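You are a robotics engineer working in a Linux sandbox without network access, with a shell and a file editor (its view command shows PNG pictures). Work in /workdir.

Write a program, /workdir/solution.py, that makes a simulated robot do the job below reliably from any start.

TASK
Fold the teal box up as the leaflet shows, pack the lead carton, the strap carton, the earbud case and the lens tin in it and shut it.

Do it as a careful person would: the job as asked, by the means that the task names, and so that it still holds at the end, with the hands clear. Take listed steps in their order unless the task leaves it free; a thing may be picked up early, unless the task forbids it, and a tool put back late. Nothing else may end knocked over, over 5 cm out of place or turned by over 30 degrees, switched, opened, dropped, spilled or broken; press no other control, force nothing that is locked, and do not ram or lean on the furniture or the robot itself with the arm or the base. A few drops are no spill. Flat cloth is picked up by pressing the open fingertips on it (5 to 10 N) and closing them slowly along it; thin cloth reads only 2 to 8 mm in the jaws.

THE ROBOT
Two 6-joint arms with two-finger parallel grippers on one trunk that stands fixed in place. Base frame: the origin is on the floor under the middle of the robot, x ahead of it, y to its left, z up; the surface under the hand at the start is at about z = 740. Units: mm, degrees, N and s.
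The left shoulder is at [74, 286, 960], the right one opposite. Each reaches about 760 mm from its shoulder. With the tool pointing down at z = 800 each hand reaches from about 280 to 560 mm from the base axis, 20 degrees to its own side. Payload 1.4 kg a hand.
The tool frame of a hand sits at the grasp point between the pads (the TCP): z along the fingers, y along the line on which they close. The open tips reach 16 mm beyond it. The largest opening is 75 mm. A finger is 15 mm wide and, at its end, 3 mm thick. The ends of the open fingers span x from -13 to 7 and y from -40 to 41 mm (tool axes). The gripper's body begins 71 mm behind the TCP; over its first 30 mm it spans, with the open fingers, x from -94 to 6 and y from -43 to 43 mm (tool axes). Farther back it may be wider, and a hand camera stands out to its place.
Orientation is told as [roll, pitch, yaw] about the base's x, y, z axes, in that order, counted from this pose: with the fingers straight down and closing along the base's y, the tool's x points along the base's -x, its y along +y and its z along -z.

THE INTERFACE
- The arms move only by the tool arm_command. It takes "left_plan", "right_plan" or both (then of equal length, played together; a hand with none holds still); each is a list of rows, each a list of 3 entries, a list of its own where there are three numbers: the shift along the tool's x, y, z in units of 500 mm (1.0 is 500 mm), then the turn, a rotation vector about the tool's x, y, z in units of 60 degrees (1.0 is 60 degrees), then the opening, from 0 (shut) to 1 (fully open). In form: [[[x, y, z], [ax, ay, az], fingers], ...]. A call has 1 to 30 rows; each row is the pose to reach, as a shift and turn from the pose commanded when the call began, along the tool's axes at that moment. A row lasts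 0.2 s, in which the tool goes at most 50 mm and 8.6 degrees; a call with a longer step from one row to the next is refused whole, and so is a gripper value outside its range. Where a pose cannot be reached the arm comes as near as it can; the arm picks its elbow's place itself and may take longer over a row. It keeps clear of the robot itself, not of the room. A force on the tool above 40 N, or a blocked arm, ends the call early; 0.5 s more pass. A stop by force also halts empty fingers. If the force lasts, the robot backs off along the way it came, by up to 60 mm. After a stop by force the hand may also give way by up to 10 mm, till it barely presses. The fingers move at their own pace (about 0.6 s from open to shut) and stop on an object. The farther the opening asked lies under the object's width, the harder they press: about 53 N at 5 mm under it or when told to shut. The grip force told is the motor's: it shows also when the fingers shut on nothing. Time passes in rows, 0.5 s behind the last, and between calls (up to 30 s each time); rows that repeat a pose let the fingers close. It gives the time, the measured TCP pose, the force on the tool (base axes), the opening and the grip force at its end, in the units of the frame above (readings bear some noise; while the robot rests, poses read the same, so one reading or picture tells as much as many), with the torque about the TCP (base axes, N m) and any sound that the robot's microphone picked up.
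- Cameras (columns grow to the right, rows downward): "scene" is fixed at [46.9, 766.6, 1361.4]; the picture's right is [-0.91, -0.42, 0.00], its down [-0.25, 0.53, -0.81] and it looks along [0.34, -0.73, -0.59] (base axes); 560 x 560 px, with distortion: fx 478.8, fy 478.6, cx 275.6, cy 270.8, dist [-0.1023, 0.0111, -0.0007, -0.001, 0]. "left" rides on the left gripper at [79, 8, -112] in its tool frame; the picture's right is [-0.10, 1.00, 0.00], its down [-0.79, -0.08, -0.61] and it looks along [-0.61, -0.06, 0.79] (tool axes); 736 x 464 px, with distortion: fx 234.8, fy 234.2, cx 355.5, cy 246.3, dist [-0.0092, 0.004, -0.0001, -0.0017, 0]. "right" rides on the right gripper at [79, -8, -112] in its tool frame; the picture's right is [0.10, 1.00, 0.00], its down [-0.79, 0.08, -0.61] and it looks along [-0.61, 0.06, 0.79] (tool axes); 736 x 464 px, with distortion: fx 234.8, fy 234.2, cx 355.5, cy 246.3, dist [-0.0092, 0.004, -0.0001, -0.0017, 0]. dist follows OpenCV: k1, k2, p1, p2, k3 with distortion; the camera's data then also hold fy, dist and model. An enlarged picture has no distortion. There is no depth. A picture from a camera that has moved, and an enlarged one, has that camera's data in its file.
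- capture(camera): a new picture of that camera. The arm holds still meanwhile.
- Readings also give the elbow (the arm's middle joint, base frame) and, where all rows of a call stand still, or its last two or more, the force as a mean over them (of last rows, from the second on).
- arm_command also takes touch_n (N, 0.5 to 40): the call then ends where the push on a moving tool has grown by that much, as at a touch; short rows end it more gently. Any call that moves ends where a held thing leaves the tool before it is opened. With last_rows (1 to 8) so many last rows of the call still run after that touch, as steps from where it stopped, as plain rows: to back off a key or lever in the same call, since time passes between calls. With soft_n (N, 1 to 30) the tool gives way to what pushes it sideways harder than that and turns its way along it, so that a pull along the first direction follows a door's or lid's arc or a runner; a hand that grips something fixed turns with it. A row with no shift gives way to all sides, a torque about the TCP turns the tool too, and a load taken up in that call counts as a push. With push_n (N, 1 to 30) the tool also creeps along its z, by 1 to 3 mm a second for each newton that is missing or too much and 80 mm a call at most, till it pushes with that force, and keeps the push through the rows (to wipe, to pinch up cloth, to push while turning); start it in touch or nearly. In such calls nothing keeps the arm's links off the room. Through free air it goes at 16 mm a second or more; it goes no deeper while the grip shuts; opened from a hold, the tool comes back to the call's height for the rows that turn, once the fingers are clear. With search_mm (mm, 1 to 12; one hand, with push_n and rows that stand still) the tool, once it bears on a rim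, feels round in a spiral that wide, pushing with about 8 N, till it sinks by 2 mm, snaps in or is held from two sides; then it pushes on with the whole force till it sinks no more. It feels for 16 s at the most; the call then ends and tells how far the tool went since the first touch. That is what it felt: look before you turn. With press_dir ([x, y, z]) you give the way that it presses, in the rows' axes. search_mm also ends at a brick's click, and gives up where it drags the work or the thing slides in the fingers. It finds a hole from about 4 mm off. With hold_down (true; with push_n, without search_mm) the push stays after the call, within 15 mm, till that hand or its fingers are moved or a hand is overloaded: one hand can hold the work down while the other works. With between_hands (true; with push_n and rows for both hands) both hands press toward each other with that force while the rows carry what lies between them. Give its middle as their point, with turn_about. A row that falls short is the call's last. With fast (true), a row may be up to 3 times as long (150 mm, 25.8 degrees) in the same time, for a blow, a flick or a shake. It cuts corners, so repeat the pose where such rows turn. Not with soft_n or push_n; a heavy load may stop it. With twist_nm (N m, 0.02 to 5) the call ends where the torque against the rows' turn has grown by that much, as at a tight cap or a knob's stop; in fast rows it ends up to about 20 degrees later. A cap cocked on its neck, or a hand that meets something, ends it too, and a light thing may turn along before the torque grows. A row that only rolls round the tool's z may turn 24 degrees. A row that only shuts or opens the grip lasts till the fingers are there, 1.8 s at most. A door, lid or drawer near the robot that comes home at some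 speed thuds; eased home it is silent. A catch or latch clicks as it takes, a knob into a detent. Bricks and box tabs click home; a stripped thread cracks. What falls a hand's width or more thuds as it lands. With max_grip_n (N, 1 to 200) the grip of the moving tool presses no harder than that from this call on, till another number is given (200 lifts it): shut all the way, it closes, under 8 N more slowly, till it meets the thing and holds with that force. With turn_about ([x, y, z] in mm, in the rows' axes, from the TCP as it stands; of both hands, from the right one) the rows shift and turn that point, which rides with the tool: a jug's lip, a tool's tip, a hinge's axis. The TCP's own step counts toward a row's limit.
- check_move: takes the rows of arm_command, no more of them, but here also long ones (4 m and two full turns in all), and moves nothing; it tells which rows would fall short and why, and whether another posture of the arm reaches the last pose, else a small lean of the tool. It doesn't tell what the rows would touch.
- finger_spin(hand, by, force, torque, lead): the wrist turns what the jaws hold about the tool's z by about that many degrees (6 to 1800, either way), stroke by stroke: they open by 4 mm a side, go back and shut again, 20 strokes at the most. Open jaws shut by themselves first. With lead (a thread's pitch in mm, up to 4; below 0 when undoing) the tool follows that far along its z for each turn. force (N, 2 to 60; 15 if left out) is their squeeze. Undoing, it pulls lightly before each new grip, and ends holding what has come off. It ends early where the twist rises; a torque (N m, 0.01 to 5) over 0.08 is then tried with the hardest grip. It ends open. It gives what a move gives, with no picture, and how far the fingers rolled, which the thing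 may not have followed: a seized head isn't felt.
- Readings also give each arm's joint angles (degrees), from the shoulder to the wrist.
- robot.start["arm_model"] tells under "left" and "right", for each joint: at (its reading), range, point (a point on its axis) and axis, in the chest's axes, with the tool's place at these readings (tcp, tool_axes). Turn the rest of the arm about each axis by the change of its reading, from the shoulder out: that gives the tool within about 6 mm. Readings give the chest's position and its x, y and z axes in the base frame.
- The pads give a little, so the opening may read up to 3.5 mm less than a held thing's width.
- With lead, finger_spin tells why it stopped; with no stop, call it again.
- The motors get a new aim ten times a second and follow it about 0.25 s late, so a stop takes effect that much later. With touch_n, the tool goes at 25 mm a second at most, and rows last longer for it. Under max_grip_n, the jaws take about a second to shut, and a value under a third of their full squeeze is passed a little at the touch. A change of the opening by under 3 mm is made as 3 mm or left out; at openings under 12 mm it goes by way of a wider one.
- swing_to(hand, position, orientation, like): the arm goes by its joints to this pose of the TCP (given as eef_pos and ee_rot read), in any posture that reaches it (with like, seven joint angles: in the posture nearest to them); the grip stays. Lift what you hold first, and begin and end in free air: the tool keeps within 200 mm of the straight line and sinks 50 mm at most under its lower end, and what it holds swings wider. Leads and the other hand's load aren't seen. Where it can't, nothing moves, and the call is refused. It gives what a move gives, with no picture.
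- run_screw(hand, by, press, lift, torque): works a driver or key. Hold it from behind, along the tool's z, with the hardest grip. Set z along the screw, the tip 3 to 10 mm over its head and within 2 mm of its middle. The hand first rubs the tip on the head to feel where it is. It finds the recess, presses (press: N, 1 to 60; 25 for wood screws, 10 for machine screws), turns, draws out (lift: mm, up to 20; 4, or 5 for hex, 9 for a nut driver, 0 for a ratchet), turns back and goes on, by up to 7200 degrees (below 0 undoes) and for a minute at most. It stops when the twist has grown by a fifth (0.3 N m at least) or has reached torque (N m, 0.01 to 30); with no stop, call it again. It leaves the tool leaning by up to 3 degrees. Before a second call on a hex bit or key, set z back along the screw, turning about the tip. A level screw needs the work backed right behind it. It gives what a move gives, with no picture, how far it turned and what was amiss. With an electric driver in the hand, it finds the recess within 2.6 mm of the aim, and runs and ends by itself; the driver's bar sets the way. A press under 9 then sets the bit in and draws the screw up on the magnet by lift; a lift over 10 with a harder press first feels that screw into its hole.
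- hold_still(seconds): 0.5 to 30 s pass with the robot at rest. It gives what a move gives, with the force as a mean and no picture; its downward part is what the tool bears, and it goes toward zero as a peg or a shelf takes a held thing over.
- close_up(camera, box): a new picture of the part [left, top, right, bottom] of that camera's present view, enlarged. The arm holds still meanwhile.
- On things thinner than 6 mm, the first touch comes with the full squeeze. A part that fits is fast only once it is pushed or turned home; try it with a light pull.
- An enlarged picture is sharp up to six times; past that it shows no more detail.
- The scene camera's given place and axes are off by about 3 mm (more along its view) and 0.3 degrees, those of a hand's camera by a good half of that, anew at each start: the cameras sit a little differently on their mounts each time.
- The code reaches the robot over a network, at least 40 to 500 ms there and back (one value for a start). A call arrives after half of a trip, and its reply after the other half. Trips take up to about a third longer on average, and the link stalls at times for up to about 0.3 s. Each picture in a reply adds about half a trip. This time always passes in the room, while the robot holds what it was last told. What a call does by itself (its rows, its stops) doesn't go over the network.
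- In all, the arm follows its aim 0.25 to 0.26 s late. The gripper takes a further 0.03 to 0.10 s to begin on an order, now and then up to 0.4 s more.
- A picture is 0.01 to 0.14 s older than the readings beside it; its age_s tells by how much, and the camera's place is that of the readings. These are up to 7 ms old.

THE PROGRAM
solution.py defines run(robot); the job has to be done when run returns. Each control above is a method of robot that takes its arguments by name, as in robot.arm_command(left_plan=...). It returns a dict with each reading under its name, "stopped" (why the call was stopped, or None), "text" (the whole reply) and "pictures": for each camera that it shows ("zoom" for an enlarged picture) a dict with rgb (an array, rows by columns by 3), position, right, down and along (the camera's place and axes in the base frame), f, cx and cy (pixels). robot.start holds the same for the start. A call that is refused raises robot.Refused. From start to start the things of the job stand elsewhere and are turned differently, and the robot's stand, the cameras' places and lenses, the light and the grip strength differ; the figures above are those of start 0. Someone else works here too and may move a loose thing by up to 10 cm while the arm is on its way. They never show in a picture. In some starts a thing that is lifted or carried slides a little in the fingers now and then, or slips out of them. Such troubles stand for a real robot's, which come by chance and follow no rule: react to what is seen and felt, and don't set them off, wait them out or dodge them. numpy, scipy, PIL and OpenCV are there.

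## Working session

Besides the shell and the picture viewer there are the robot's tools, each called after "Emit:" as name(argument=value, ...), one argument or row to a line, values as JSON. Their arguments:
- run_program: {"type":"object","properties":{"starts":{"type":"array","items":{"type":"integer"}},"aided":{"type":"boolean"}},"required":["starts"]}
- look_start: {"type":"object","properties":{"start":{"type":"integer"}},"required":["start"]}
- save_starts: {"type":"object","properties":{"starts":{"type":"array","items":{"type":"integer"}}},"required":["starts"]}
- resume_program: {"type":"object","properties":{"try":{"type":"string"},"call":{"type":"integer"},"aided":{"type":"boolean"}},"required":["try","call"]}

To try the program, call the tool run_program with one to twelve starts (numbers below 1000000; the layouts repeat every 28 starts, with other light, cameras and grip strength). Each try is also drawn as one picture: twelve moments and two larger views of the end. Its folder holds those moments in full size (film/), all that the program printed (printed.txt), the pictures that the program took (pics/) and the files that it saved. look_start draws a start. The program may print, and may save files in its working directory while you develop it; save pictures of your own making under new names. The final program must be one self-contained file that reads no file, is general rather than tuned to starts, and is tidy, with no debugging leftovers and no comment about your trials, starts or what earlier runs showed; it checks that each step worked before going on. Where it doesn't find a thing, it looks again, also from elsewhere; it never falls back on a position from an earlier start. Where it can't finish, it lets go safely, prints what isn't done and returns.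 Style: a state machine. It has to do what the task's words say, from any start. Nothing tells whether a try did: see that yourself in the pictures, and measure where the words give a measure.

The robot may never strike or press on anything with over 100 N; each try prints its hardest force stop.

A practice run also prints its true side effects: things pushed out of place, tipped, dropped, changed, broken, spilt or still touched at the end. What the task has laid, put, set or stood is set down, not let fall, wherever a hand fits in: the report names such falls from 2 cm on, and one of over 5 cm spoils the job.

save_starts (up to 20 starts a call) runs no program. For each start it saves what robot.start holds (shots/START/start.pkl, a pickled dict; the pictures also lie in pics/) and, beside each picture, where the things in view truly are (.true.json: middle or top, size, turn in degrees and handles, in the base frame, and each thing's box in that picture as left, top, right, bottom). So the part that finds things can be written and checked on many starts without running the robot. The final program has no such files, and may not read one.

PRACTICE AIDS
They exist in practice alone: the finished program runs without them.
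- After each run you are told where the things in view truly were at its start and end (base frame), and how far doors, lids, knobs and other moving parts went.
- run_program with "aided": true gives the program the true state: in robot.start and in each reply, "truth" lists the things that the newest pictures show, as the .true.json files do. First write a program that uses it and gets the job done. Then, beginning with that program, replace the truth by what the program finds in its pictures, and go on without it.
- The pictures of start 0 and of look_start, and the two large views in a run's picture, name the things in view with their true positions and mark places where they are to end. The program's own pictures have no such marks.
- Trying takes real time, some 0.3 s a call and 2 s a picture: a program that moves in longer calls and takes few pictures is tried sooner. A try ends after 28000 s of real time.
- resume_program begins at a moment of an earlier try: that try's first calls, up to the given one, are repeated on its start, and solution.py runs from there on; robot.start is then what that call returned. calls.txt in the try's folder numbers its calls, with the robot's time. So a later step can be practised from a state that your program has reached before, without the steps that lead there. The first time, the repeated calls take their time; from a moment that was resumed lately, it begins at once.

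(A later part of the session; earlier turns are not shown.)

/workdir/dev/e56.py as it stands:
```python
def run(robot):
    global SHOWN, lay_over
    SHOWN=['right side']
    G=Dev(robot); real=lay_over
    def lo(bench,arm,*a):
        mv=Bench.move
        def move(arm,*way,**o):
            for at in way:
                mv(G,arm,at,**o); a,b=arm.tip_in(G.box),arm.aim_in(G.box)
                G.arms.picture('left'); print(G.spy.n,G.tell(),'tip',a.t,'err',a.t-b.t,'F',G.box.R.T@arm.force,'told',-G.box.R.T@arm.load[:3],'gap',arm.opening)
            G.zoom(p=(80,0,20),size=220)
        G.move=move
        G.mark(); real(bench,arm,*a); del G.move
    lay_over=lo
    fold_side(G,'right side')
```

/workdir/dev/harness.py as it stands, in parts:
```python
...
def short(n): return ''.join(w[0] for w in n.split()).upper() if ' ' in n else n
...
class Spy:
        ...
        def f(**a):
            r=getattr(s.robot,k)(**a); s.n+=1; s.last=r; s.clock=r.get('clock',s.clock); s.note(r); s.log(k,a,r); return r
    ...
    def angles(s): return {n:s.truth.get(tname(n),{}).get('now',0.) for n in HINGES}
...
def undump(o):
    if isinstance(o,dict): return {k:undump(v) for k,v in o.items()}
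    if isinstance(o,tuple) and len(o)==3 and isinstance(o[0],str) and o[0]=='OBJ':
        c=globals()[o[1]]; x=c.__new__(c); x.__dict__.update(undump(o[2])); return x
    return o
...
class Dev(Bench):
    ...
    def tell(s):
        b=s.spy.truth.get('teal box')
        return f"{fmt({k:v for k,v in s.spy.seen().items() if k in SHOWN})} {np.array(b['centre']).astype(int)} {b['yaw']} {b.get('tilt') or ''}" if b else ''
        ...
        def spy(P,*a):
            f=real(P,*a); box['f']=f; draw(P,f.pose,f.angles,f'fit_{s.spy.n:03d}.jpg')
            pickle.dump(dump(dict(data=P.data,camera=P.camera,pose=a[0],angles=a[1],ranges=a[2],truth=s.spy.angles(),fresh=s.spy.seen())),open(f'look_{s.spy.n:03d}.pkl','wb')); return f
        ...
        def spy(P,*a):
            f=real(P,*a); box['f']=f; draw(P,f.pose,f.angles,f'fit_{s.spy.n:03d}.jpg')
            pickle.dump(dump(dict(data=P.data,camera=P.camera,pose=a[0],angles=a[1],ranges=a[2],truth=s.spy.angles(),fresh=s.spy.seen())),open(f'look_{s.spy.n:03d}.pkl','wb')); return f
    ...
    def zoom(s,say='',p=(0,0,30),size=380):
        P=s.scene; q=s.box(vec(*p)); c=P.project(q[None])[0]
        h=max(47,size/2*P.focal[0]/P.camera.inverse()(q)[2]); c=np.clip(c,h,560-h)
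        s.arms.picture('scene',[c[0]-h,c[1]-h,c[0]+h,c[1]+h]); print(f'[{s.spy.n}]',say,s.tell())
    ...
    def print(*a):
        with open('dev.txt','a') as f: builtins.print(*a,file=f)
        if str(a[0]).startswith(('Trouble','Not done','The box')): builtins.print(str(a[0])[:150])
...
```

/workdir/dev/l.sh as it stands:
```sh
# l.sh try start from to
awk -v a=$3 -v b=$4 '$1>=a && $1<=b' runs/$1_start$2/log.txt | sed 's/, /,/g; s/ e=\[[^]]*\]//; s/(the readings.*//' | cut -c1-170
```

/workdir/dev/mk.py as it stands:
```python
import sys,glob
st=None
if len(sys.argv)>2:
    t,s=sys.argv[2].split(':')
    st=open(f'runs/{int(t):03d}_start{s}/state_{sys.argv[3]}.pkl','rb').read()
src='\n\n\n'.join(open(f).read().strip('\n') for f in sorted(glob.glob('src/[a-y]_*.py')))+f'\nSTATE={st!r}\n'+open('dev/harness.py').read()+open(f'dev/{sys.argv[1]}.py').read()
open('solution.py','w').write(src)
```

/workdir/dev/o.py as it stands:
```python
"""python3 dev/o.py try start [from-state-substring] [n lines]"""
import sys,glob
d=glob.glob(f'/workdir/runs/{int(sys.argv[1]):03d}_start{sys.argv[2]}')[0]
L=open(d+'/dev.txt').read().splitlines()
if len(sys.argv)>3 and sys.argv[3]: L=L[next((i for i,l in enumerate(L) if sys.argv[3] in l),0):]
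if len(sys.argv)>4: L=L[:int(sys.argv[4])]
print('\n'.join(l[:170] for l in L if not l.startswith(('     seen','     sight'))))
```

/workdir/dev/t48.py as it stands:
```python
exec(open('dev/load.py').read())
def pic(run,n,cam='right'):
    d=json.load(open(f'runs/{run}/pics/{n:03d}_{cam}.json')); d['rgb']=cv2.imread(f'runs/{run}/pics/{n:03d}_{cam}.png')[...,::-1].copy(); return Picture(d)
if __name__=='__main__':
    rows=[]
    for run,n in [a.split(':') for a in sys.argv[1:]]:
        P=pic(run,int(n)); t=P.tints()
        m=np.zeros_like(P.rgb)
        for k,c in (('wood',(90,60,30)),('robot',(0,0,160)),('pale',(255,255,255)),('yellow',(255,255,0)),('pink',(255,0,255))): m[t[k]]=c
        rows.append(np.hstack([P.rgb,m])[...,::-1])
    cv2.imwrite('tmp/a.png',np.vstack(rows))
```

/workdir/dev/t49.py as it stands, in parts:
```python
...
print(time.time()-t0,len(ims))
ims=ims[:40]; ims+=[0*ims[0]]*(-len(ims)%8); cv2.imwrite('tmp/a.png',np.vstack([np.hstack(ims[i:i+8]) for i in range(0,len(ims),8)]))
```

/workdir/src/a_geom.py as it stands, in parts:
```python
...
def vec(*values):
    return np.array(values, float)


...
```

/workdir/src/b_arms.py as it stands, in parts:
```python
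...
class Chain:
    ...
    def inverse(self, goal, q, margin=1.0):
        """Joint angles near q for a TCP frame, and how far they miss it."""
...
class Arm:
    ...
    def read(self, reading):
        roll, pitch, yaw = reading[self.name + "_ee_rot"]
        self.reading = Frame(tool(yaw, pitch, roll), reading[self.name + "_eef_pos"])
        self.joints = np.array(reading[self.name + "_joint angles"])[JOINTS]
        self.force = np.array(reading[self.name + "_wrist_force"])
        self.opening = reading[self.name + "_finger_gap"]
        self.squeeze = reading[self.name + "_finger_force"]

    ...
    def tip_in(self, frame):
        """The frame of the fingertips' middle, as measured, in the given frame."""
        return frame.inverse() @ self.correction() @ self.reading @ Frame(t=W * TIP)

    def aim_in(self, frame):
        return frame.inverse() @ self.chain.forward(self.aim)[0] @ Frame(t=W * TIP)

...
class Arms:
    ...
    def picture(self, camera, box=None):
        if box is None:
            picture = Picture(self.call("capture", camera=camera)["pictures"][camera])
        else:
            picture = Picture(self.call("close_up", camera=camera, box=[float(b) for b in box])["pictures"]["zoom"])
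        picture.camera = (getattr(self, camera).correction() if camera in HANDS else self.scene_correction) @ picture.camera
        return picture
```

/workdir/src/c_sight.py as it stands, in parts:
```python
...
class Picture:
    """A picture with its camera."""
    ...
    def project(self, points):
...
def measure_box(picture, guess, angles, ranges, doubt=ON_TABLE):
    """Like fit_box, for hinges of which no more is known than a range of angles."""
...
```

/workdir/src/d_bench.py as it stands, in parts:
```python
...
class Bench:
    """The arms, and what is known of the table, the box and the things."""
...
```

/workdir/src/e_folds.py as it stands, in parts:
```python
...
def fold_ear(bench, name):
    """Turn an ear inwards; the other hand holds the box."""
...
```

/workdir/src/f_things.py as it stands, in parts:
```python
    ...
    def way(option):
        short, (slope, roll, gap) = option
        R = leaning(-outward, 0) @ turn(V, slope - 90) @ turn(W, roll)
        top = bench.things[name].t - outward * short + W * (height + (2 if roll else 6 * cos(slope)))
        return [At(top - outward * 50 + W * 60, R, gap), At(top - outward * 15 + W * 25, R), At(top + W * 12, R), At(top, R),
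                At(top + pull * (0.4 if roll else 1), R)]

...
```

Emit:
resume_program(
  try="109_start13",
  call=173,
  aided=true,
)

```text
start 13: the program crashed; ended at 436 s after 41 calls; force stops 0; side effects: order box right side is still touched; picture: runs/112_start13/film.png
truly, at the start (base frame, mm): teal box middle [408.0, 222.0, 741.0], turned -2.0 degrees; lead carton middle [307.0, 8.0, 752.0], turned 44.0 degrees; teal box inside top [409.0, 224.0, 743.0], turned -2.0 degrees; strap carton middle [447.0, -49.0, 748.0], turned 55.0 degrees; earbud case middle [327.0, -90.0, 750.0], turned 180.0 degrees; lens tin middle [569.0, -43.0, 749.0], turned 65.0 degrees; teal box left side middle [285.0, 227.0, 741.0], turned to 0.0 degrees (shut 90.0, open 0.0); teal box front wall middle [404.0, 119.0, 741.0], turned to -0.0 degrees (shut 90.0, open 0.0); teal box left front ear middle [281.0, 125.0, 741.0], turned to -0.0 degrees (shut 90.0, open 0.0); yellow lead middle [387.0, -385.0, 742.0]; teal box wall top middle [403.0, 89.0, 741.0], turned to 0.0 degrees (shut 90.0, open 0.0); teal box inner wall middle [401.0, 60.0, 741.0], turned to 0.0 degrees (shut 90.0, open 0.0); teal box back wall middle [413.0, 325.0, 741.0], turned to 0.0 degrees (shut 90.0, open 0.0); teal box left back ear middle [290.0, 330.0, 741.0], turned to 0.0 degrees (shut 90.0, open 0.0); teal box right side middle [532.0, 217.0, 741.0], turned to -0.0 degrees (shut 90.0, open 0.0); teal box right front ear middle [527.0, 114.0, 742.0], turned to -0.0 degrees (shut 90.0, open 0.0)
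truly, at the end (base frame, mm): teal box middle [395.0, 154.0, 741.0], turned 29.0 degrees; lead carton middle [361.0, -249.0, 750.0], turned -2.0 degrees; teal box inside top [394.0, 155.0, 743.0], turned 29.0 degrees; strap carton middle [291.0, -310.0, 748.0], turned -1.0 degrees; earbud case middle [286.0, -244.0, 750.0], turned 180.0 degrees; lens tin middle [434.0, -250.0, 749.0], turned 124.0 degrees; teal box right side middle [487.0, 204.0, 767.0], turned to 72.0 degrees (shut 90.0, open 0.0); teal box right back ear middle [437.0, 293.0, 767.0], turned to 0.8 degrees (shut 90.0, open 0.0); teal box right front ear middle [535.0, 113.0, 767.0], turned to 0.5 degrees (shut 90.0, open 0.0); teal box back wall middle [345.0, 244.0, 742.0], turned to 0.1 degrees (shut 90.0, open 0.0); teal box front wall middle [444.0, 63.0, 742.0], turned to 0.4 degrees (shut 90.0, open 0.0); teal box right lid wing middle [395.0, 387.0, 742.0], turned to 0.1 degrees (shut 90.0, open 0.0); teal box wall top middle [458.0, 37.0, 742.0], turned to -0.0 degrees (shut 90.0, open 0.0); teal box left side middle [309.0, 107.0, 768.0], turned to 88.6 degrees (shut 90.0, open 0.0); teal box lid middle [298.0, 330.0, 742.0], turned to -0.1 degrees (shut 90.0, open 0.0); teal box inner wall middle [472.0, 11.0, 742.0], turned to -0.0 degrees (shut 90.0, open 0.0)
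truly, parts that move: teal box left side turns from 90 (shut) to 0 (open) degrees: 0 at the start, 0 to 149.4 on the way, 88.6 at the end; teal box front wall turns from 90 (shut) to 0 (open) degrees: -0 at the start, -0 to 0.6 on the way, 0.4 at the end; teal box left front ear turns from 90 (shut) to 0 (open) degrees: -0 at the start, -32.1 to -0 on the way, -13.8 at the end; teal box wall top turns from 90 (shut) to 0 (open) degrees: 0 at the start, 0 to 0 on the way, -0 at the end; teal box inner wall turns from 90 (shut) to 0 (open) degrees: 0 at the start, 0 to 0 on the way, -0 at the end; teal box back wall turns from 90 (shut) to 0 (open) degrees: 0 at the start, -1 to 0.9 on the way, 0.1 at the end; teal box left back ear turns from 90 (shut) to 0 (open) degrees: 0 at the start, -32.5 to 0.3 on the way, -14 at the end; teal box right side turns from 90 (shut) to 0 (open) degrees: -0 at the start, -0 to 72 on the way, 72 at the end
     seen earb 0.99 lead 0.97 lens 0.96 stra 0.88 lens 0.77 earb 0.74 lead 0.66
[188] S 0.93 [387 164] 30 err [0. 5.] 2  | off 
     squeeze 36 0 14.7 9.5 [ 2.2 -0.5 21.5]
     rolled -8.2 0.0 [ 0.7 -0.5 19.8]
[206] l 238 0.93 RS=12 | true RS=12
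     side 135 15 8
     taken 8.6 2.1 53.5 [5.4 0.2 4.2]
Traceback (most recent call last):
  File "solution.py", line 2259, in run
    fold_side(G,'right side')
    ~~~~~~~~~^^^^^^^^^^^^^^^^
  File "solution.py", line 1388, in fold_side
    lay_over(bench, arm, grip, flap, hand_top, 155)
    ~~~~~~~~^^^^^^^^^^^^^^^^^^^^^^^^^^^^^^^^^^^^^^^
  File "solution.py", line 2257, in lo
    G.mark(); real(bench,arm,*a); del G.move
    ~~~~~~^^
  File "solution.py", line 2172, in mark
    pickle.dump(dump(dict(d,n=s.spy.n,truth=s.spy.truth,clicks=s.arms.clicks,scene_correction=s.arms.scene_correction,state=name)),open(f'state_{s.spy.n}.pkl','wb')); print(f'== {name} [{s.spy.n}] t={s.spy.clock:.0f}')
    ~~~~~~~~~~~^^^^^^^^^^^^^^^^^^^^^^^^^^^^^^^^^^^^^^^^^^^^^^^^^^^^^^^^^^^^^^^^^^^^^^^^^^^^^^^^^^^^^^^^^^^^^^^^^^^^^^^^^^^^^^^^^^^^^^^^^^^^^^^^^^^^^^^^^^^^^^^^^^^^^^
AttributeError: Can't get local object 'run.<locals>.lo.<locals>.move'
```

```bash
cd /workdir; sed -i 's/G.mark(); real/real/' dev/e56.py; python3 dev/mk.py e56 109:13 173
```

```text
(no output)
```

Emit:
resume_program(
  try="109_start13",
  call=173,
  aided=true,
)

```text
start 13: the program ran to its end; ended at 474 s after 89 calls; force stops 0; side effects: none; picture: runs/113_start13/film.png
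truly, at the start (base frame, mm): teal box middle [408.0, 222.0, 741.0], turned -2.0 degrees; lead carton middle [307.0, 8.0, 752.0], turned 44.0 degrees; teal box inside top [409.0, 224.0, 743.0], turned -2.0 degrees; strap carton middle [447.0, -49.0, 748.0], turned 55.0 degrees; earbud case middle [327.0, -90.0, 750.0], turned 180.0 degrees; lens tin middle [569.0, -43.0, 749.0], turned 65.0 degrees; teal box left side middle [285.0, 227.0, 741.0], turned to 0.0 degrees (shut 90.0, open 0.0); teal box front wall middle [404.0, 119.0, 741.0], turned to -0.0 degrees (shut 90.0, open 0.0); teal box left front ear middle [281.0, 125.0, 741.0], turned to -0.0 degrees (shut 90.0, open 0.0); yellow lead middle [387.0, -385.0, 742.0]; teal box wall top middle [403.0, 89.0, 741.0], turned to 0.0 degrees (shut 90.0, open 0.0); teal box inner wall middle [401.0, 60.0, 741.0], turned to 0.0 degrees (shut 90.0, open 0.0); teal box back wall middle [413.0, 325.0, 741.0], turned to 0.0 degrees (shut 90.0, open 0.0); teal box left back ear middle [290.0, 330.0, 741.0], turned to 0.0 degrees (shut 90.0, open 0.0); teal box right side middle [532.0, 217.0, 741.0], turned to -0.0 degrees (shut 90.0, open 0.0); teal box right front ear middle [527.0, 114.0, 742.0], turned to -0.0 degrees (shut 90.0, open 0.0)
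truly, at the end (base frame, mm): teal box middle [391.0, 150.0, 741.0], turned 28.0 degrees; lead carton middle [361.0, -249.0, 750.0], turned -2.0 degrees; teal box inside top [390.0, 152.0, 743.0], turned 28.0 degrees; strap carton middle [291.0, -310.0, 748.0], turned -1.0 degrees; earbud case middle [286.0, -244.0, 750.0], turned 180.0 degrees; lens tin middle [434.0, -250.0, 749.0], turned 124.0 degrees; teal box right side middle [477.0, 196.0, 768.0], turned to 88.4 degrees (shut 90.0, open 0.0); teal box right back ear middle [438.0, 290.0, 768.0], turned to -20.6 degrees (shut 90.0, open 0.0); teal box right front ear middle [533.0, 112.0, 768.0], turned to -20.4 degrees (shut 90.0, open 0.0); teal box back wall middle [342.0, 241.0, 742.0], turned to 0.0 degrees (shut 90.0, open 0.0); teal box front wall middle [440.0, 59.0, 742.0], turned to 0.4 degrees (shut 90.0, open 0.0); teal box right lid wing middle [393.0, 383.0, 742.0], turned to 0.1 degrees (shut 90.0, open 0.0); teal box left side middle [306.0, 104.0, 768.0], turned to 88.5 degrees (shut 90.0, open 0.0); teal box wall top middle [454.0, 33.0, 742.0], turned to -0.0 degrees (shut 90.0, open 0.0); teal box lid middle [296.0, 327.0, 742.0], turned to -0.0 degrees (shut 90.0, open 0.0); teal box left back ear middle [251.0, 190.0, 768.0], turned to -14.0 degrees (shut 90.0, open 0.0)
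truly, parts that move: teal box left side turns from 90 (shut) to 0 (open) degrees: 0 at the start, 0 to 90.2 on the way, 88.5 at the end; teal box front wall turns from 90 (shut) to 0 (open) degrees: -0 at the start, -0 to 0.6 on the way, 0.4 at the end; teal box left front ear turns from 90 (shut) to 0 (open) degrees: -0 at the start, -13.8 to -0 on the way, -13.8 at the end; teal box wall top turns from 90 (shut) to 0 (open) degrees: 0 at the start, 0 to 0 on the way, -0 at the end; teal box inner wall turns from 90 (shut) to 0 (open) degrees: 0 at the start, 0 to 0 on the way, -0 at the end; teal box back wall turns from 90 (shut) to 0 (open) degrees: 0 at the start, -0.7 to 0.2 on the way, 0 at the end; teal box left back ear turns from 90 (shut) to 0 (open) degrees: 0 at the start, -14 to 0 on the way, -14 at the end; teal box right side turns from 90 (shut) to 0 (open) degrees: -0 at the start, -0 to 152.9 on the way, 88.4 at the end
5 152 741] 29.0  tip [81.9 22.5 40.2] err [-7.9 -2.5 -3.7] F [ 4.  -0.9 16.2] told [ 4.1  0.  18.7] gap 2.0
220 RS=111 [395 152 741] 29.0  tip [70.2 24.3 35.6] err [-11.   -0.7  -6. ] F [ 3.1 -0.3 17.5] told [ 5.3  0.  24. ] gap 2.1
222 RS=124 [395 152 741] 29.0  tip [62.2 23.2 31.6] err [-10.9  -1.8  -5.9] F [ 2.7 -1.7 13.6] told [ 5.   0.  22.7] gap 2.2
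224 RS=138 [395 152 741] 29.0  tip [54.4 25.2 22.9] err [-11.8   0.2  -9. ] F [-1.8 -0.7 20.9] told [ 4.7  0.  21.3] gap 2.2
[225]  RS=138 [395 152 741] 29.0 
227 RS=142 [395 152 741] 29.0  tip [51.5 25.4 13.3] err [ -8.5   0.4 -12.4] F [ 3.8 -1.1 17.1] told [ 4.6  0.  21.1] gap 15.1
229 RS=144 [395 152 741] 29.0  tip [50.2 25.1 11.9] err [ -7.8   0.1 -11.5] F [ 4.3 -0.2 16.3] told [ 4.6  0.  21. ] gap 15.3
231 RS=146 [395 152 741] 29.0  tip [49.6 25.1 10.8] err [ -6.6   0.1 -10.3] F [ 3.9 -0.8 18.1] told [ 4.6 -0.  21. ] gap 15.3
233 RS=147 [395 152 741] 29.0  tip [48.9 25.   9.8] err [-5.7 -0.  -8.7] F [ 4.8 -0.3 17.7] told [ 4.6  0.  21.1] gap 15.3
235 RS=149 [395 152 741] 29.0  tip [48.5 25.   8.9] err [-4.6  0.  -6.9] F [ 3.5  0.2 19.6] told [ 4.7  0.  21.3] gap 15.3
237 RS=149 [395 152 741] 29.0  tip [48.3 25.1  8.5] err [-4.8  0.1 -7.3] F [ 3.6 -0.  19.7] told [ 4.7  0.  21.3] gap 15.3
[238]  RS=149 [395 152 741] 29.0 
240 RS=150 [395 152 741] 29.0  tip [49.8 25.3 10.4] err [-3.3  0.3 -5.4] F [ 3.5 -1.1 14.9] told [ 4.7  0.  14. ] gap 15.0
[241]  RS=150 [395 152 741] 29.0 
244 RS=151 [392 152 741] 28.0  tip [47.3 24.8 10.6] err [-8.3 -0.3 -9.6] F [ 3.5 -1.5 12.7] told [ 4.6  0.  21. ] gap 15.0
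246 RS=152 [392 152 741] 28.0  tip [47.6 25.2 10.5] err [-11.1   0.2 -13.7] F [ 3.  -1.7 12.1] told [ 4.6  0.  21. ] gap 15.0
248 RS=153 [392 152 741] 28.0  tip [47.7 25.8 10.3] err [-14.4   0.8 -17.5] F [ 2.3 -2.1 10.5] told [ 4.7  0.  21.3] gap 14.8
250 RS=135 [390 151 741] 28.0  tip [58.1 26.4 25. ] err [-8.   1.4 -6.8] F [ 0.2  0.2 12.1] told [ 3.3  0.  14.9] gap 2.2
252 RS=135 [390 151 741] 28.0  tip [58.3 26.4 25.2] err [-7.8  1.3 -6.6] F [ 0.3  0.3 11. ] told [ 3.3  0.  14.9] gap 2.2
[253]  RS=135 [390 151 741] 28.0 
255 RS=120 [390 151 741] 28.0  tip [67.1 26.5 32.5] err [-7.9  1.5 -6.2] F [ 2.1 -1.6  6.3] told [ 2.6  0.  11.7] gap 2.0
257 RS=104 [390 151 741] 28.0  tip [78.4 26.4 36.8] err [-7.   1.4 -6.2] F [0.  1.9 5.4] told [ 1.6 -0.   7.2] gap 2.0
259 RS=89 [392 150 742] 28.0  tip [91.4 25.2 39.8] err [-5.2  0.2 -4.7] F [-2.4  2.3  0.4] told [0.5 0.  2.4] gap 2.0
[260]  RS=89 [391 150 742] 28.0
```

```bash
cd /workdir; for s in 4 50 31; do echo "#### $s"; python3 dev/o.py 109 $s "turn the near front ear" 400 | awk '/== fold the front/{exit} {print}' | grep -v "picked\|squeeze\|rolled" | cut -c1-150 | head -24; done; for s in 4 13 19 21 24 31 39 42 43 44 50 53; do echo -n "$s: "; grep -o "[LR]S=[0-9]* [LR]FE=[-0-9]* [LR]BE=[-0-9]*" runs/109_start$s/dev.txt | head -3 | tr '\n' '|'; grep -o "S [01].* [LR][FB]E=[-0-9]* |" runs/109_start$s/dev.txt | grep -v "[LR]S=" | grep -o "[LR][FB]E=[-0-9]*" | head -8 | tr '\n' ' '; echo; done
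```

```text
#### 4
== turn the near front ear in [335] t=818
[350] S 0.89 [386  29] -14 err [-8. -1.] 0  | off 
     left front ear -11.1 96.3 10.0
     twisted 2.3 1.3
[371] r 122 0.42  | true LS=77 LFE=53 [386  23 742] -11.0 
Trouble in 'turn the near front ear in': the right hand does not see the box as expected.
[381] S 0.84 [393  23] -11 err [-7. -1.] 0 LFE=-1 | off 
== turn the near front ear in [381] t=928
[396] S 0.88 [385  27] -15 err [-8. -1.] 0  | off 
Trouble in 'turn the near front ear in': the right hand has not got the card between its pads.
[417] S 0.88 [385  27] -15 err [-8. -1.] 0 LFE=-1 | off 
== turn the near front ear in [417] t=1004
Trouble in 'turn the near front ear in': the right hand has not got the card between its pads.
[439] S 0.88 [385  26] -15 err [-7. -1.] 0 LFE=-1 | off 
== turn the near front ear in [439] t=1055
Trouble in 'turn the near front ear in': the right hand has not got the card between its pads.
[461] S 0.89 [385  26] -15 err [-7. -1.] 0 LFE=-1 | off 
== turn the near front ear in [461] t=1106
Trouble in 'turn the near front ear in': the right hand has not got the card between its pads.
[483] S 0.87 [384  26] -15 err [-7. -2.] 0 LFE=-1 | off 
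== turn the near front ear in [483] t=1157
Trouble in 'turn the near front ear in': the right hand has not got the card between its pads.
[505] S 0.86 [384  26] -15 err [-7. -2.] 0 LFE=-1 | off 
== turn the near front ear in [505] t=1208
#### 50
== turn the near front ear in [281] t=659
[297] S 0.93 [380  21] -15 err [-3. 10.] 1  | off 
Trouble in 'turn the near front ear in': the right hand has not got the card between its pads.
[319] S 0.94 [380  21] -15 err [-4. 10.] 1 LFE=-39 | off 
== turn the near front ear in [319] t=737
Trouble in 'turn the near front ear in': the right hand has not got the card between its pads.
[342] S 0.93 [381  21] -15 err [-3. 10.] 1 LFE=-40 | off 
== turn the near front ear in [342] t=788
     left front ear -25.0 94.3 10.0
     twisted 2.1 1.1
[364] r 150 0.48  | true LS=78 LFE=52 [393   9 742] -13.0 
Trouble in 'turn the near front ear in': the right hand does not see the box as expected.
[375] S 0.86 [388  16] -12 err [-4. 10.] 1 LFE=88 | off 
== turn the far front ear in [375] t=869
[390] S 0.92 [380  21] -15 err [-3. 10.] 1  | off 
     right front ear -16.3 150.0 0.0
     twisted 2.8 -7.8
[416] S 0.92 [377  32] -22 err [-4. 10.] 1 RFE=76 | off 
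#### 31
== turn the near front ear in [421] t=1006
[444] S 0.89 [377  23] -14 err [-4.  7.] 1  | off 
[453] r 117 0.55  | true LS=92 LFE=-37 LBE=88 [382  26 742] -15.0 
     left front ear -37.4 95.3 10.0
     twisted 2.1 0.8
     left front ear 55.8 150.0 0.0
     twisted 2.1 0.1
[480] S 0.91 [376  24] -15 err [-5.  7.] 0 LFE=90 | off 
== turn the far front ear in [480] t=1145
[491] r 150 0.53  | true RS=86 RFE=-12 [382  26 742] -15.0 
     right front ear 1.4 150.0 0.0
     twisted 2.5 -5.0
[507] S 0.96 [373  24] -16 err [-5.  7.] 0 RFE=84 | off 
4: LS=90 LFE=-39 LBE=-43|RS=5 RFE=-1 RBE=1|RS=5 RFE=-1 RBE=1|LBE=92 RBE=86 LFE=-1 LFE=-1 LFE=-1 LFE=-1 LFE=-1 LFE=-1 
13: LS=90 LFE=-16 LBE=-14|RS=108 RFE=-0 RBE=-21|LS=88 LFE=-14 LBE=-14|LBE=89 RBE=108 LFE=-11 LFE=84 RFE=84 
19: LS=90 LFE=-24 LBE=-24|RS=86 RFE=-9 RBE=-4|LBE=93 RBE=88 LFE=86 RFE=81 
21: LS=90 LFE=-18 LBE=-16|RS=89 RFE=-16 RBE=-17|LS=90 LFE=88 LBE=87|LBE=91 RBE=85 LFE=88 RFE=79 
24: LS=91 LFE=-22 LBE=-28|RS=88 RFE=-8 RBE=-8|LBE=92 RBE=84 LFE=92 RFE=74 
31: LS=2 LFE=0 LBE=1|LS=1 LFE=0 LBE=2|LS=91 LFE=-36 LBE=-40|LBE=92 RBE=87 LFE=90 RFE=84 
39: LS=10 LFE=2 LBE=2|LS=91 LFE=-18 LBE=-17|RS=89 RFE=-12 RBE=-13|LBE=92 RBE=84 LFE=92 RFE=89 
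42: LS=40 LFE=-0 LBE=1|LS=88 LFE=-7 LBE=-6|RS=88 RFE=-12 RBE=-14|LBE=89 RBE=86 LFE=91 RFE=85 
43: LS=90 LFE=0 LBE=-13|RS=88 RFE=-12 RBE=-10|LS=89 LFE=-13 LBE=87|LBE=-14 LBE=-14 LBE=91 RBE=85 LFE=86 RFE=84 
44: LS=5 LFE=-1 LBE=-40|LS=4 LFE=0 LBE=-40|LS=4 LFE=0 LBE=-40|
50: LS=91 LFE=-37 LBE=-40|RS=90 RFE=-14 RBE=-15|LBE=89 RBE=89 LFE=-39 LFE=-40 LFE=88 RFE=76 
53: LS=91 LFE=-18 LBE=-23|RS=102 RFE=0 RBE=-22|LS=90 LFE=-21 LBE=-22|LBE=-22 LBE=-22 LBE=-22 LBE=-22 LBE=-24 LBE=-22 LBE=-22 LBE=-22 
```

```bash
cd /workdir; cat dev/load.py dev/t50.py; ls runs/109_*/view_*.pkl | wc -l; cat > dev/t53.py <<'E'
exec(open('/workdir/dev/load.py').read())
import sys,glob,time
from multiprocessing import Pool
R={'front':(0,94),'back':(0,92),'lid':(-10,100),'left wing':(-10,110),'right wing':(-10,110),'flap':(-10,100)}
def one(f):
    d=undump(pickle.load(open(f,'rb'))); P=Picture(d['data']); P.camera=d['camera']
    t=time.time(); fit=measure_box(P,d['pose'],d['angles'],R); t=time.time()-t
    tr=d['truth']
    return f"{f[10:]:28} k{d['k']} {fit.matched:3} {fit.share:.2f} {t:.0f}s "+' '.join(f"{short(n)}={fit.angles[n]:.0f}/{tr[n]:.0f}{'' if n in d['fresh'] else '?'}{'!!' if abs(fit.angles[n]-tr[n])>8 and n in d['fresh'] else ''}" for n in R)
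fs=[f for s in sys.argv[1:] for f in sorted(glob.glob(f'runs/109_start{s}/view_*.pkl'))]
with Pool(2) as p:
    for l in p.imap(one,fs): print(l)
E
cd /workdir; time python3 dev/t53.py 43 24 2>&1 | head -40
```

```text
import glob,pickle,json,sys
for f in sorted(glob.glob('/workdir/src/[a-y]_*.py')): exec(compile(open(f).read(),f,'exec'))
STATE=None
exec(compile(open('/workdir/dev/harness.py').read(),'harness','exec'))
def state(tr,n):
    d=undump(pickle.load(open(glob.glob(f'/workdir/runs/{tr:03d}_*/state_{n}.pkl')[0],'rb')))
    G=Bench.__new__(Bench); G.__dict__.update(d); return G
exec(open('dev/t48.py').read().split("if __name__")[0])
d=undump(pickle.load(open('runs/108_start18/look_717.pkl','rb'))); P=Picture(d['data'])
G=Bench.__new__(Bench); G.__dict__.update(undump(pickle.load(open('runs/108_start18/state_702.pkl','rb')))); arm=G.right
# shut-finger silhouette, generous
mask=filled((464,736),np.array([(348,212),(362,212),(420,315),(470,330),(470,464),(160,464),(160,330),(290,315)]))
Rc=np.array([[0.10,1.00,0.00],[-0.79,0.08,-0.61],[-0.61,0.06,0.79]]).T; CAM=Frame(Rotation.from_matrix(Rc).as_matrix(),(79,-8,-112))
base={**dict.fromkeys(HINGES,0.),**LOCKED,'left back ear':88,'right back ear':88}
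cases=[dict(back=42,lid=8,flap=0,**{'left wing':88,'right wing':0}),dict(back=38,lid=8,flap=0,**{'left wing':88,'right wing':88}),dict(back=34,lid=8,flap=58,**{'left wing':88,'right wing':88}),dict(back=48,lid=38,flap=58,**{'left wing':88,'right wing':88}),dict(back=88,lid=88,flap=88,**{'left wing':88,'right wing':88})]
names=['back','lid','left wing','right wing','flap']
def info(at):
    P.camera=Arm.tcp_for(WORLD,at.tip,at.R)@CAM; out=[]
    for c in cases[:4]:
        fr=panel_frames(WORLD,{**base,**c}); rim=visible_rim(P,fr); ok=~mask[np.clip(rim.pixels[:,1].astype(int),0,463),np.clip(rim.pixels[:,0].astype(int),0,735)]
        pts,px,ac,pn=(p[ok] for p in rim)
        if len(pts)<20: return np.full((4,5),99.)
        mid=pts.mean(0); M=[np.tile(a,(len(pts),1)) for a in np.eye(3)]+[np.cross(a,pts-mid)*np.radians(1) for a in np.eye(3)]
        for n in names: M.append(np.cross(fr[n].R@PANELS[n].axis,pts-fr[n](PANELS[n].hinge))*np.radians(1)*MOVED_BY[n][pn,None])
        J=np.array([((P.project(pts+.1*m)-px)*ac).sum(1)*10 for m in M]).T
        out.append(np.sqrt(np.diag(np.linalg.inv(J.T@J/9+np.diag(1/np.r_[5,5,3,1,1,2,[40]*5]**2))))[6:])
    return np.array(out)
if __name__=='__main__':
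    R=[]
    for yaw,roll,lean,u,v,w in product((0,-20,-40),(0,30,60,80),(0,15,30,45),(-150,-100,-50,0),(-130,-60,10,80),(150,220,280)):
        at=At(vec(u,v,w),turn(W,yaw)@turn(U,roll)@leaning(NEAR,lean),0.)
        if v>-20 and w<200 and u>-140 or v>50 and u>-140: continue
        if not all(arm.reaches(stance(G,n),[at]) for n in ('lid','left wing','right wing')): continue
        I=info(at); R.append((I.max(0).sum(),(yaw,roll,lean,u,v,w),I.max(0)))
    R.sort(key=lambda r:r[0]); print(len(R))
    for r in R[:14]: print(round(r[0],1),r[1],r[2])
    print(info(OUTLOOK).max(0), info(At(vec(-110,0,150),leaning(vec(-.81,-.58,0),25))).max(0))
78
tart43/view_0533.pkl         k0 200 0.79 25s front=85/90 back=27/33 lid=13/0? LW=20/0? RW=2/0? flap=-1/0?
tart43/view_0561.pkl         k0 257 0.87 25s front=85/90 back=44/43 lid=11/8? LW=6/0 RW=-6/0? flap=1/-1?
tart43/view_0564.pkl         k1 227 0.77 25s front=85/90 back=42/43 lid=14/8 LW=6/0 RW=-6/0? flap=9/-1!!
tart43/view_0595.pkl         k0 276 0.85 24s front=86/90 back=41/43 lid=13/7? LW=89/89 RW=-0/0? flap=3/-1?
tart43/view_0598.pkl         k1 262 0.83 25s front=86/90 back=44/43 lid=9/7 LW=88/89 RW=-2/0? flap=1/-1
tart43/view_0629.pkl         k0 240 0.85 25s front=86/90 back=41/40 lid=9/8? LW=90/89 RW=89/89? flap=1/-1?
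tart43/view_0632.pkl         k1 232 0.83 25s front=89/90 back=40/40 lid=7/8 LW=91/89 RW=90/89? flap=5/-1
tart43/view_0662.pkl         k0 289 0.87 27s front=85/90 back=36/34 lid=8/8? LW=89/89 RW=93/89? flap=43/58?
tart43/view_0665.pkl         k1 263 0.81 26s front=85/90 back=35/34 lid=10/8 LW=89/89 RW=93/89? flap=36/58!!
tart43/view_0822.pkl         k0 247 0.73 25s front=87/90 back=45/48 lid=33/28 LW=91/89 RW=33/89? flap=30/58!!
tart43/view_0825.pkl         k1 215 0.76 25s front=84/90 back=60/48!! lid=14/28!! LW=48/89!! RW=31/89? flap=58/58
tart43/view_0860.pkl         k0 186 0.72 25s front=89/90 back=83/88 lid=96/95 LW=90/89 RW=48/89!! flap=58/85!!
tart43/view_0863.pkl         k1 206 0.84 21s front=93/90 back=80/88 lid=99/95 LW=75/89!! RW=62/89!! flap=60/85!!
tart24/view_0583.pkl         k0 239 0.93 25s front=88/90 back=33/33 lid=2/0? LW=5/0? RW=-2/0? flap=-2/0?
tart24/view_0615.pkl         k0 243 0.87 24s front=87/90 back=44/43 lid=12/11? LW=6/0 RW=-3/0? flap=-0/-1?
tart24/view_0618.pkl         k1 262 0.92 23s front=86/90 back=44/43 lid=10/11 LW=4/0 RW=1/0? flap=6/-1
tart24/view_0653.pkl         k0 282 0.94 24s front=88/90 back=42/42 lid=12/10? LW=88/89 RW=-2/0? flap=2/-1?
tart24/view_0656.pkl         k1 264 0.88 24s front=88/90 back=40/42 lid=15/10 LW=88/89 RW=-4/0? flap=5/-1
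tart24/view_0695.pkl         k0 255 0.72 25s front=53/52 back=43/41? lid=8/10? LW=90/89 RW=90/89? flap=2/-1?
tart24/view_0698.pkl         k1 253 0.69 25s front=56/52 back=42/41 lid=8/10 LW=110/89!! RW=94/89? flap=-0/-1?
real	4m11.857s
user	7m58.974s
sys	0m0.388s
```

```bash
cd /workdir; cat > dev/t54.py <<'E'
exec(open('/workdir/dev/load.py').read())
ims=[]
for a in sys.argv[1:]:
    t,s,n=a.split(':'); f=(glob.glob(f'runs/{int(t):03d}_start{s}/view_{int(n):04d}.pkl')+glob.glob(f'runs/{int(t):03d}_start{s}/look_{int(n):03d}.pkl'))[0]
    d=undump(pickle.load(open(f,'rb'))); P=Picture(d['data']); im=((P.rgb[...,::-1]/255.)**.8*255).astype(np.uint8)
    im=cv2.resize(im,(int(im.shape[1]*464/im.shape[0]),464)); cv2.putText(im,a,(4,16),0,.55,(0,255,255),2); ims.append(np.pad(im,((0,0),(0,736-im.shape[1]),(0,0))))
if len(ims)%2: ims.append(ims[0]*0)
cv2.imwrite('tmp/a.png',np.vstack([np.hstack(ims[i:i+2]) for i in range(0,len(ims),2)]))
E
python3 dev/t54.py 109:43:662 109:43:665 109:43:822 109:43:860
```

```text
(no output)
```

View /workdir/tmp/a.png

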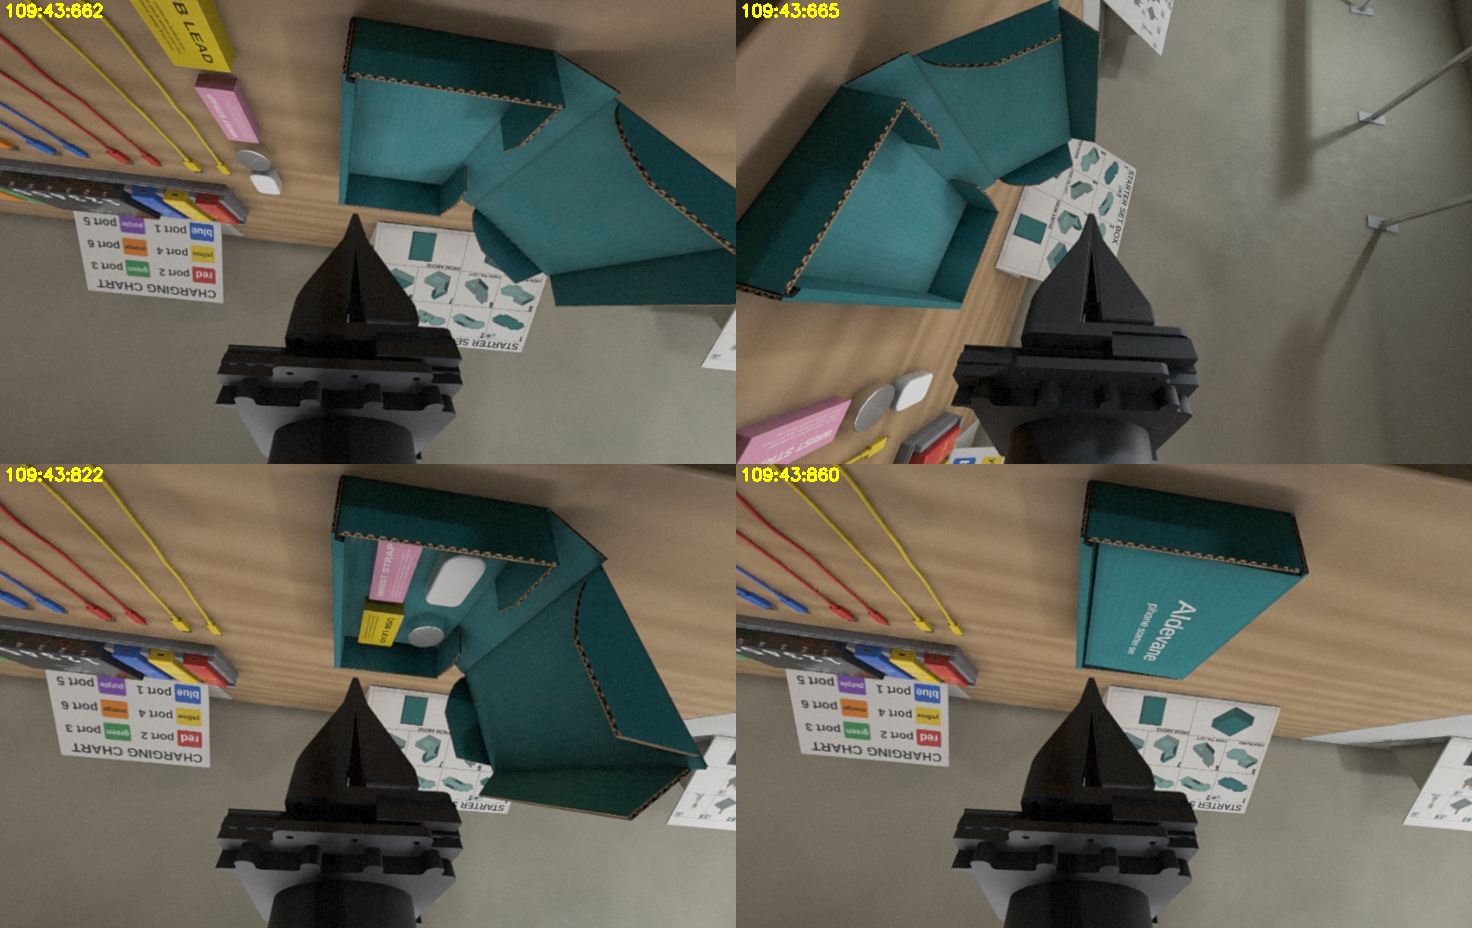

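```bash
cd /workdir; python3 dev/t54.py 109:4:359 109:4:371 109:50:364 109:4:381; ls runs/109_start4/look_3[5-8]*; sh dev/l.sh 109 4 357 371 | cut -c1-150
```

```text
runs/109_start4/look_350.pkl
runs/109_start4/look_353.pkl
runs/109_start4/look_359.pkl
runs/109_start4/look_371.pkl
runs/109_start4/look_381.pkl
runs/109_start4/look_385.pkl
357 r n=27 p=[250.2,-33.8,875.9] r=[-0.1,12.0,62.6] F=[0.1,0.7,0.4] g=43.9,0.0 q=[56 36 83 72 91 -6]  
358 r n=3 p=[249.5,-33.9,833.8] r=[0.0,12.5,62.8] F=[0.5,-0.8,1.5] g=43.9,0.1 q=[56 40 88 65 91 -6]  
360 r n=4 p=[241.6,-44.8,787.3] r=[0.9,12.5,63.4] F=[-0.1,0.5,1.2] g=43.9,0.1 q=[56 43 95 55 91 -7]  
361 r n=2 p=[242.5,-37.0,787.9] r=[1.6,11.1,63.7] F=[-2.0,-2.5,0.3] g=43.9,0.0 q=[56 43 94 54 90 -7]  
362 r n=6 p=[250.4,-42.9,789.2] r=[2.0,10.9,64.9] F=[-0.1,7.7,2.1] g=2.2,59.9 q=[ 55  42  95  54  90 -10]  
363 r n=24 p=[299.2,-38.7,786.7] r=[2.8,7.0,168.4] F=[-0.7,-1.2,5.3] g=2.5,59.7 q=[  58   29  117   34   98 -110]  
365 r n=11 p=[291.2,-50.2,802.4] r=[2.9,9.3,132.0] F=[-3.6,-8.9,12.7] g=3.1,59.8 q=[ 58  33 106  46  98 -73]  
366 r n=3 p=[291.6,-48.6,784.1] r=[3.1,9.3,130.9] F=[-0.6,-0.8,1.2] g=29.9,0.1 q=[ 58  36 106  43  98 -72]  
367 r n=3 p=[288.6,-38.6,833.1] r=[1.9,8.8,130.4] F=[-0.3,0.1,-1.4] g=29.9,0.1 q=[ 59  31 102  52  98 -71]  
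368 r n=3 p=[290.5,-37.0,878.7] r=[1.1,8.5,130.2] F=[-0.2,-0.8,-1.4] g=29.9,0.0 q=[ 59  26  98  60  98 -71]  
369 r n=24 p=[296.2,-46.2,878.2] r=[-2.2,1.4,-48.0] F=[2.3,2.2,-0.1] g=43.9,0.2 q=[ 39  22 102  58  89  87]  
370 r n=3 p=[293.2,-47.3,835.6] r=[-2.8,1.7,-49.6] F=[0.2,0.3,1.0] g=43.9,0.0 q=[ 39  26 108  50  88  89]  
```

View /workdir/tmp/a.png

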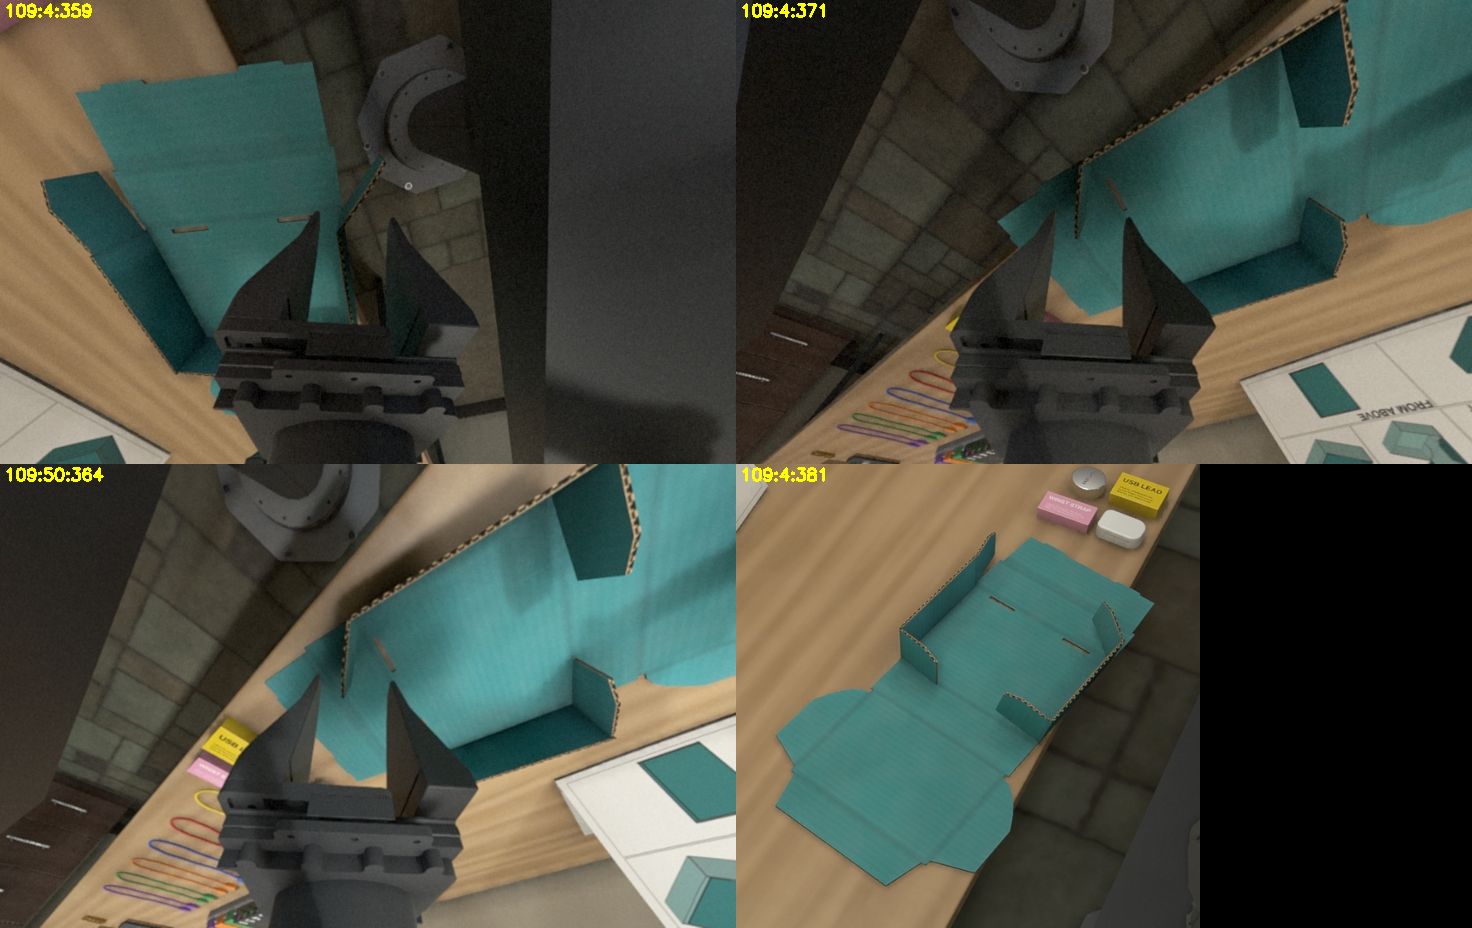

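```bash
cd /workdir; cat >> dev/harness.py <<'E'
def traced(G,fname,every=1,cam=None,zoom=None):
    """run the moves inside the named function piecewise, with the truth"""
    real=globals()[fname]
    def f(*a,**k):
        def move(arm,*way,**o):
            for i in range(0,len(way),every):
                Bench.move(G,arm,*way[i:i+every],**o); t,b=arm.tip_in(G.box),arm.aim_in(G.box)
                if zoom:
                    P=G.scene; q=G.box(vec(*zoom[0])); c=P.project(q[None])[0]; h=max(47,zoom[1]/2*P.focal[0]/P.camera.inverse()(q)[2]); c=np.clip(c,h,560-h); G.arms.picture('scene',[c[0]-h,c[1]-h,c[0]+h,c[1]+h])
                else: G.arms.picture(cam or arm.name)
                print(G.spy.n,G.tell(),'tip',t.t.round(),'e',(t.t-b.t).round(),'F',(G.box.R.T@arm.force).round(),'g',arm.opening)
        G.move=move
        try: return real(*a,**k)
        finally: del G.move
    globals()[fname]=f
E
cat > dev/e56.py <<'E'
def run(robot):
    global SHOWN
    SHOWN=['left side','left front ear']
    G=Dev(robot); traced(G,'twist',2,zoom=((-60,-60,30),300))
    try: fold_ear(G,'left front ear')
    except Trouble as t: print(t)
E
python3 dev/mk.py e56 109:4 335
```

```text
(no output)
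```

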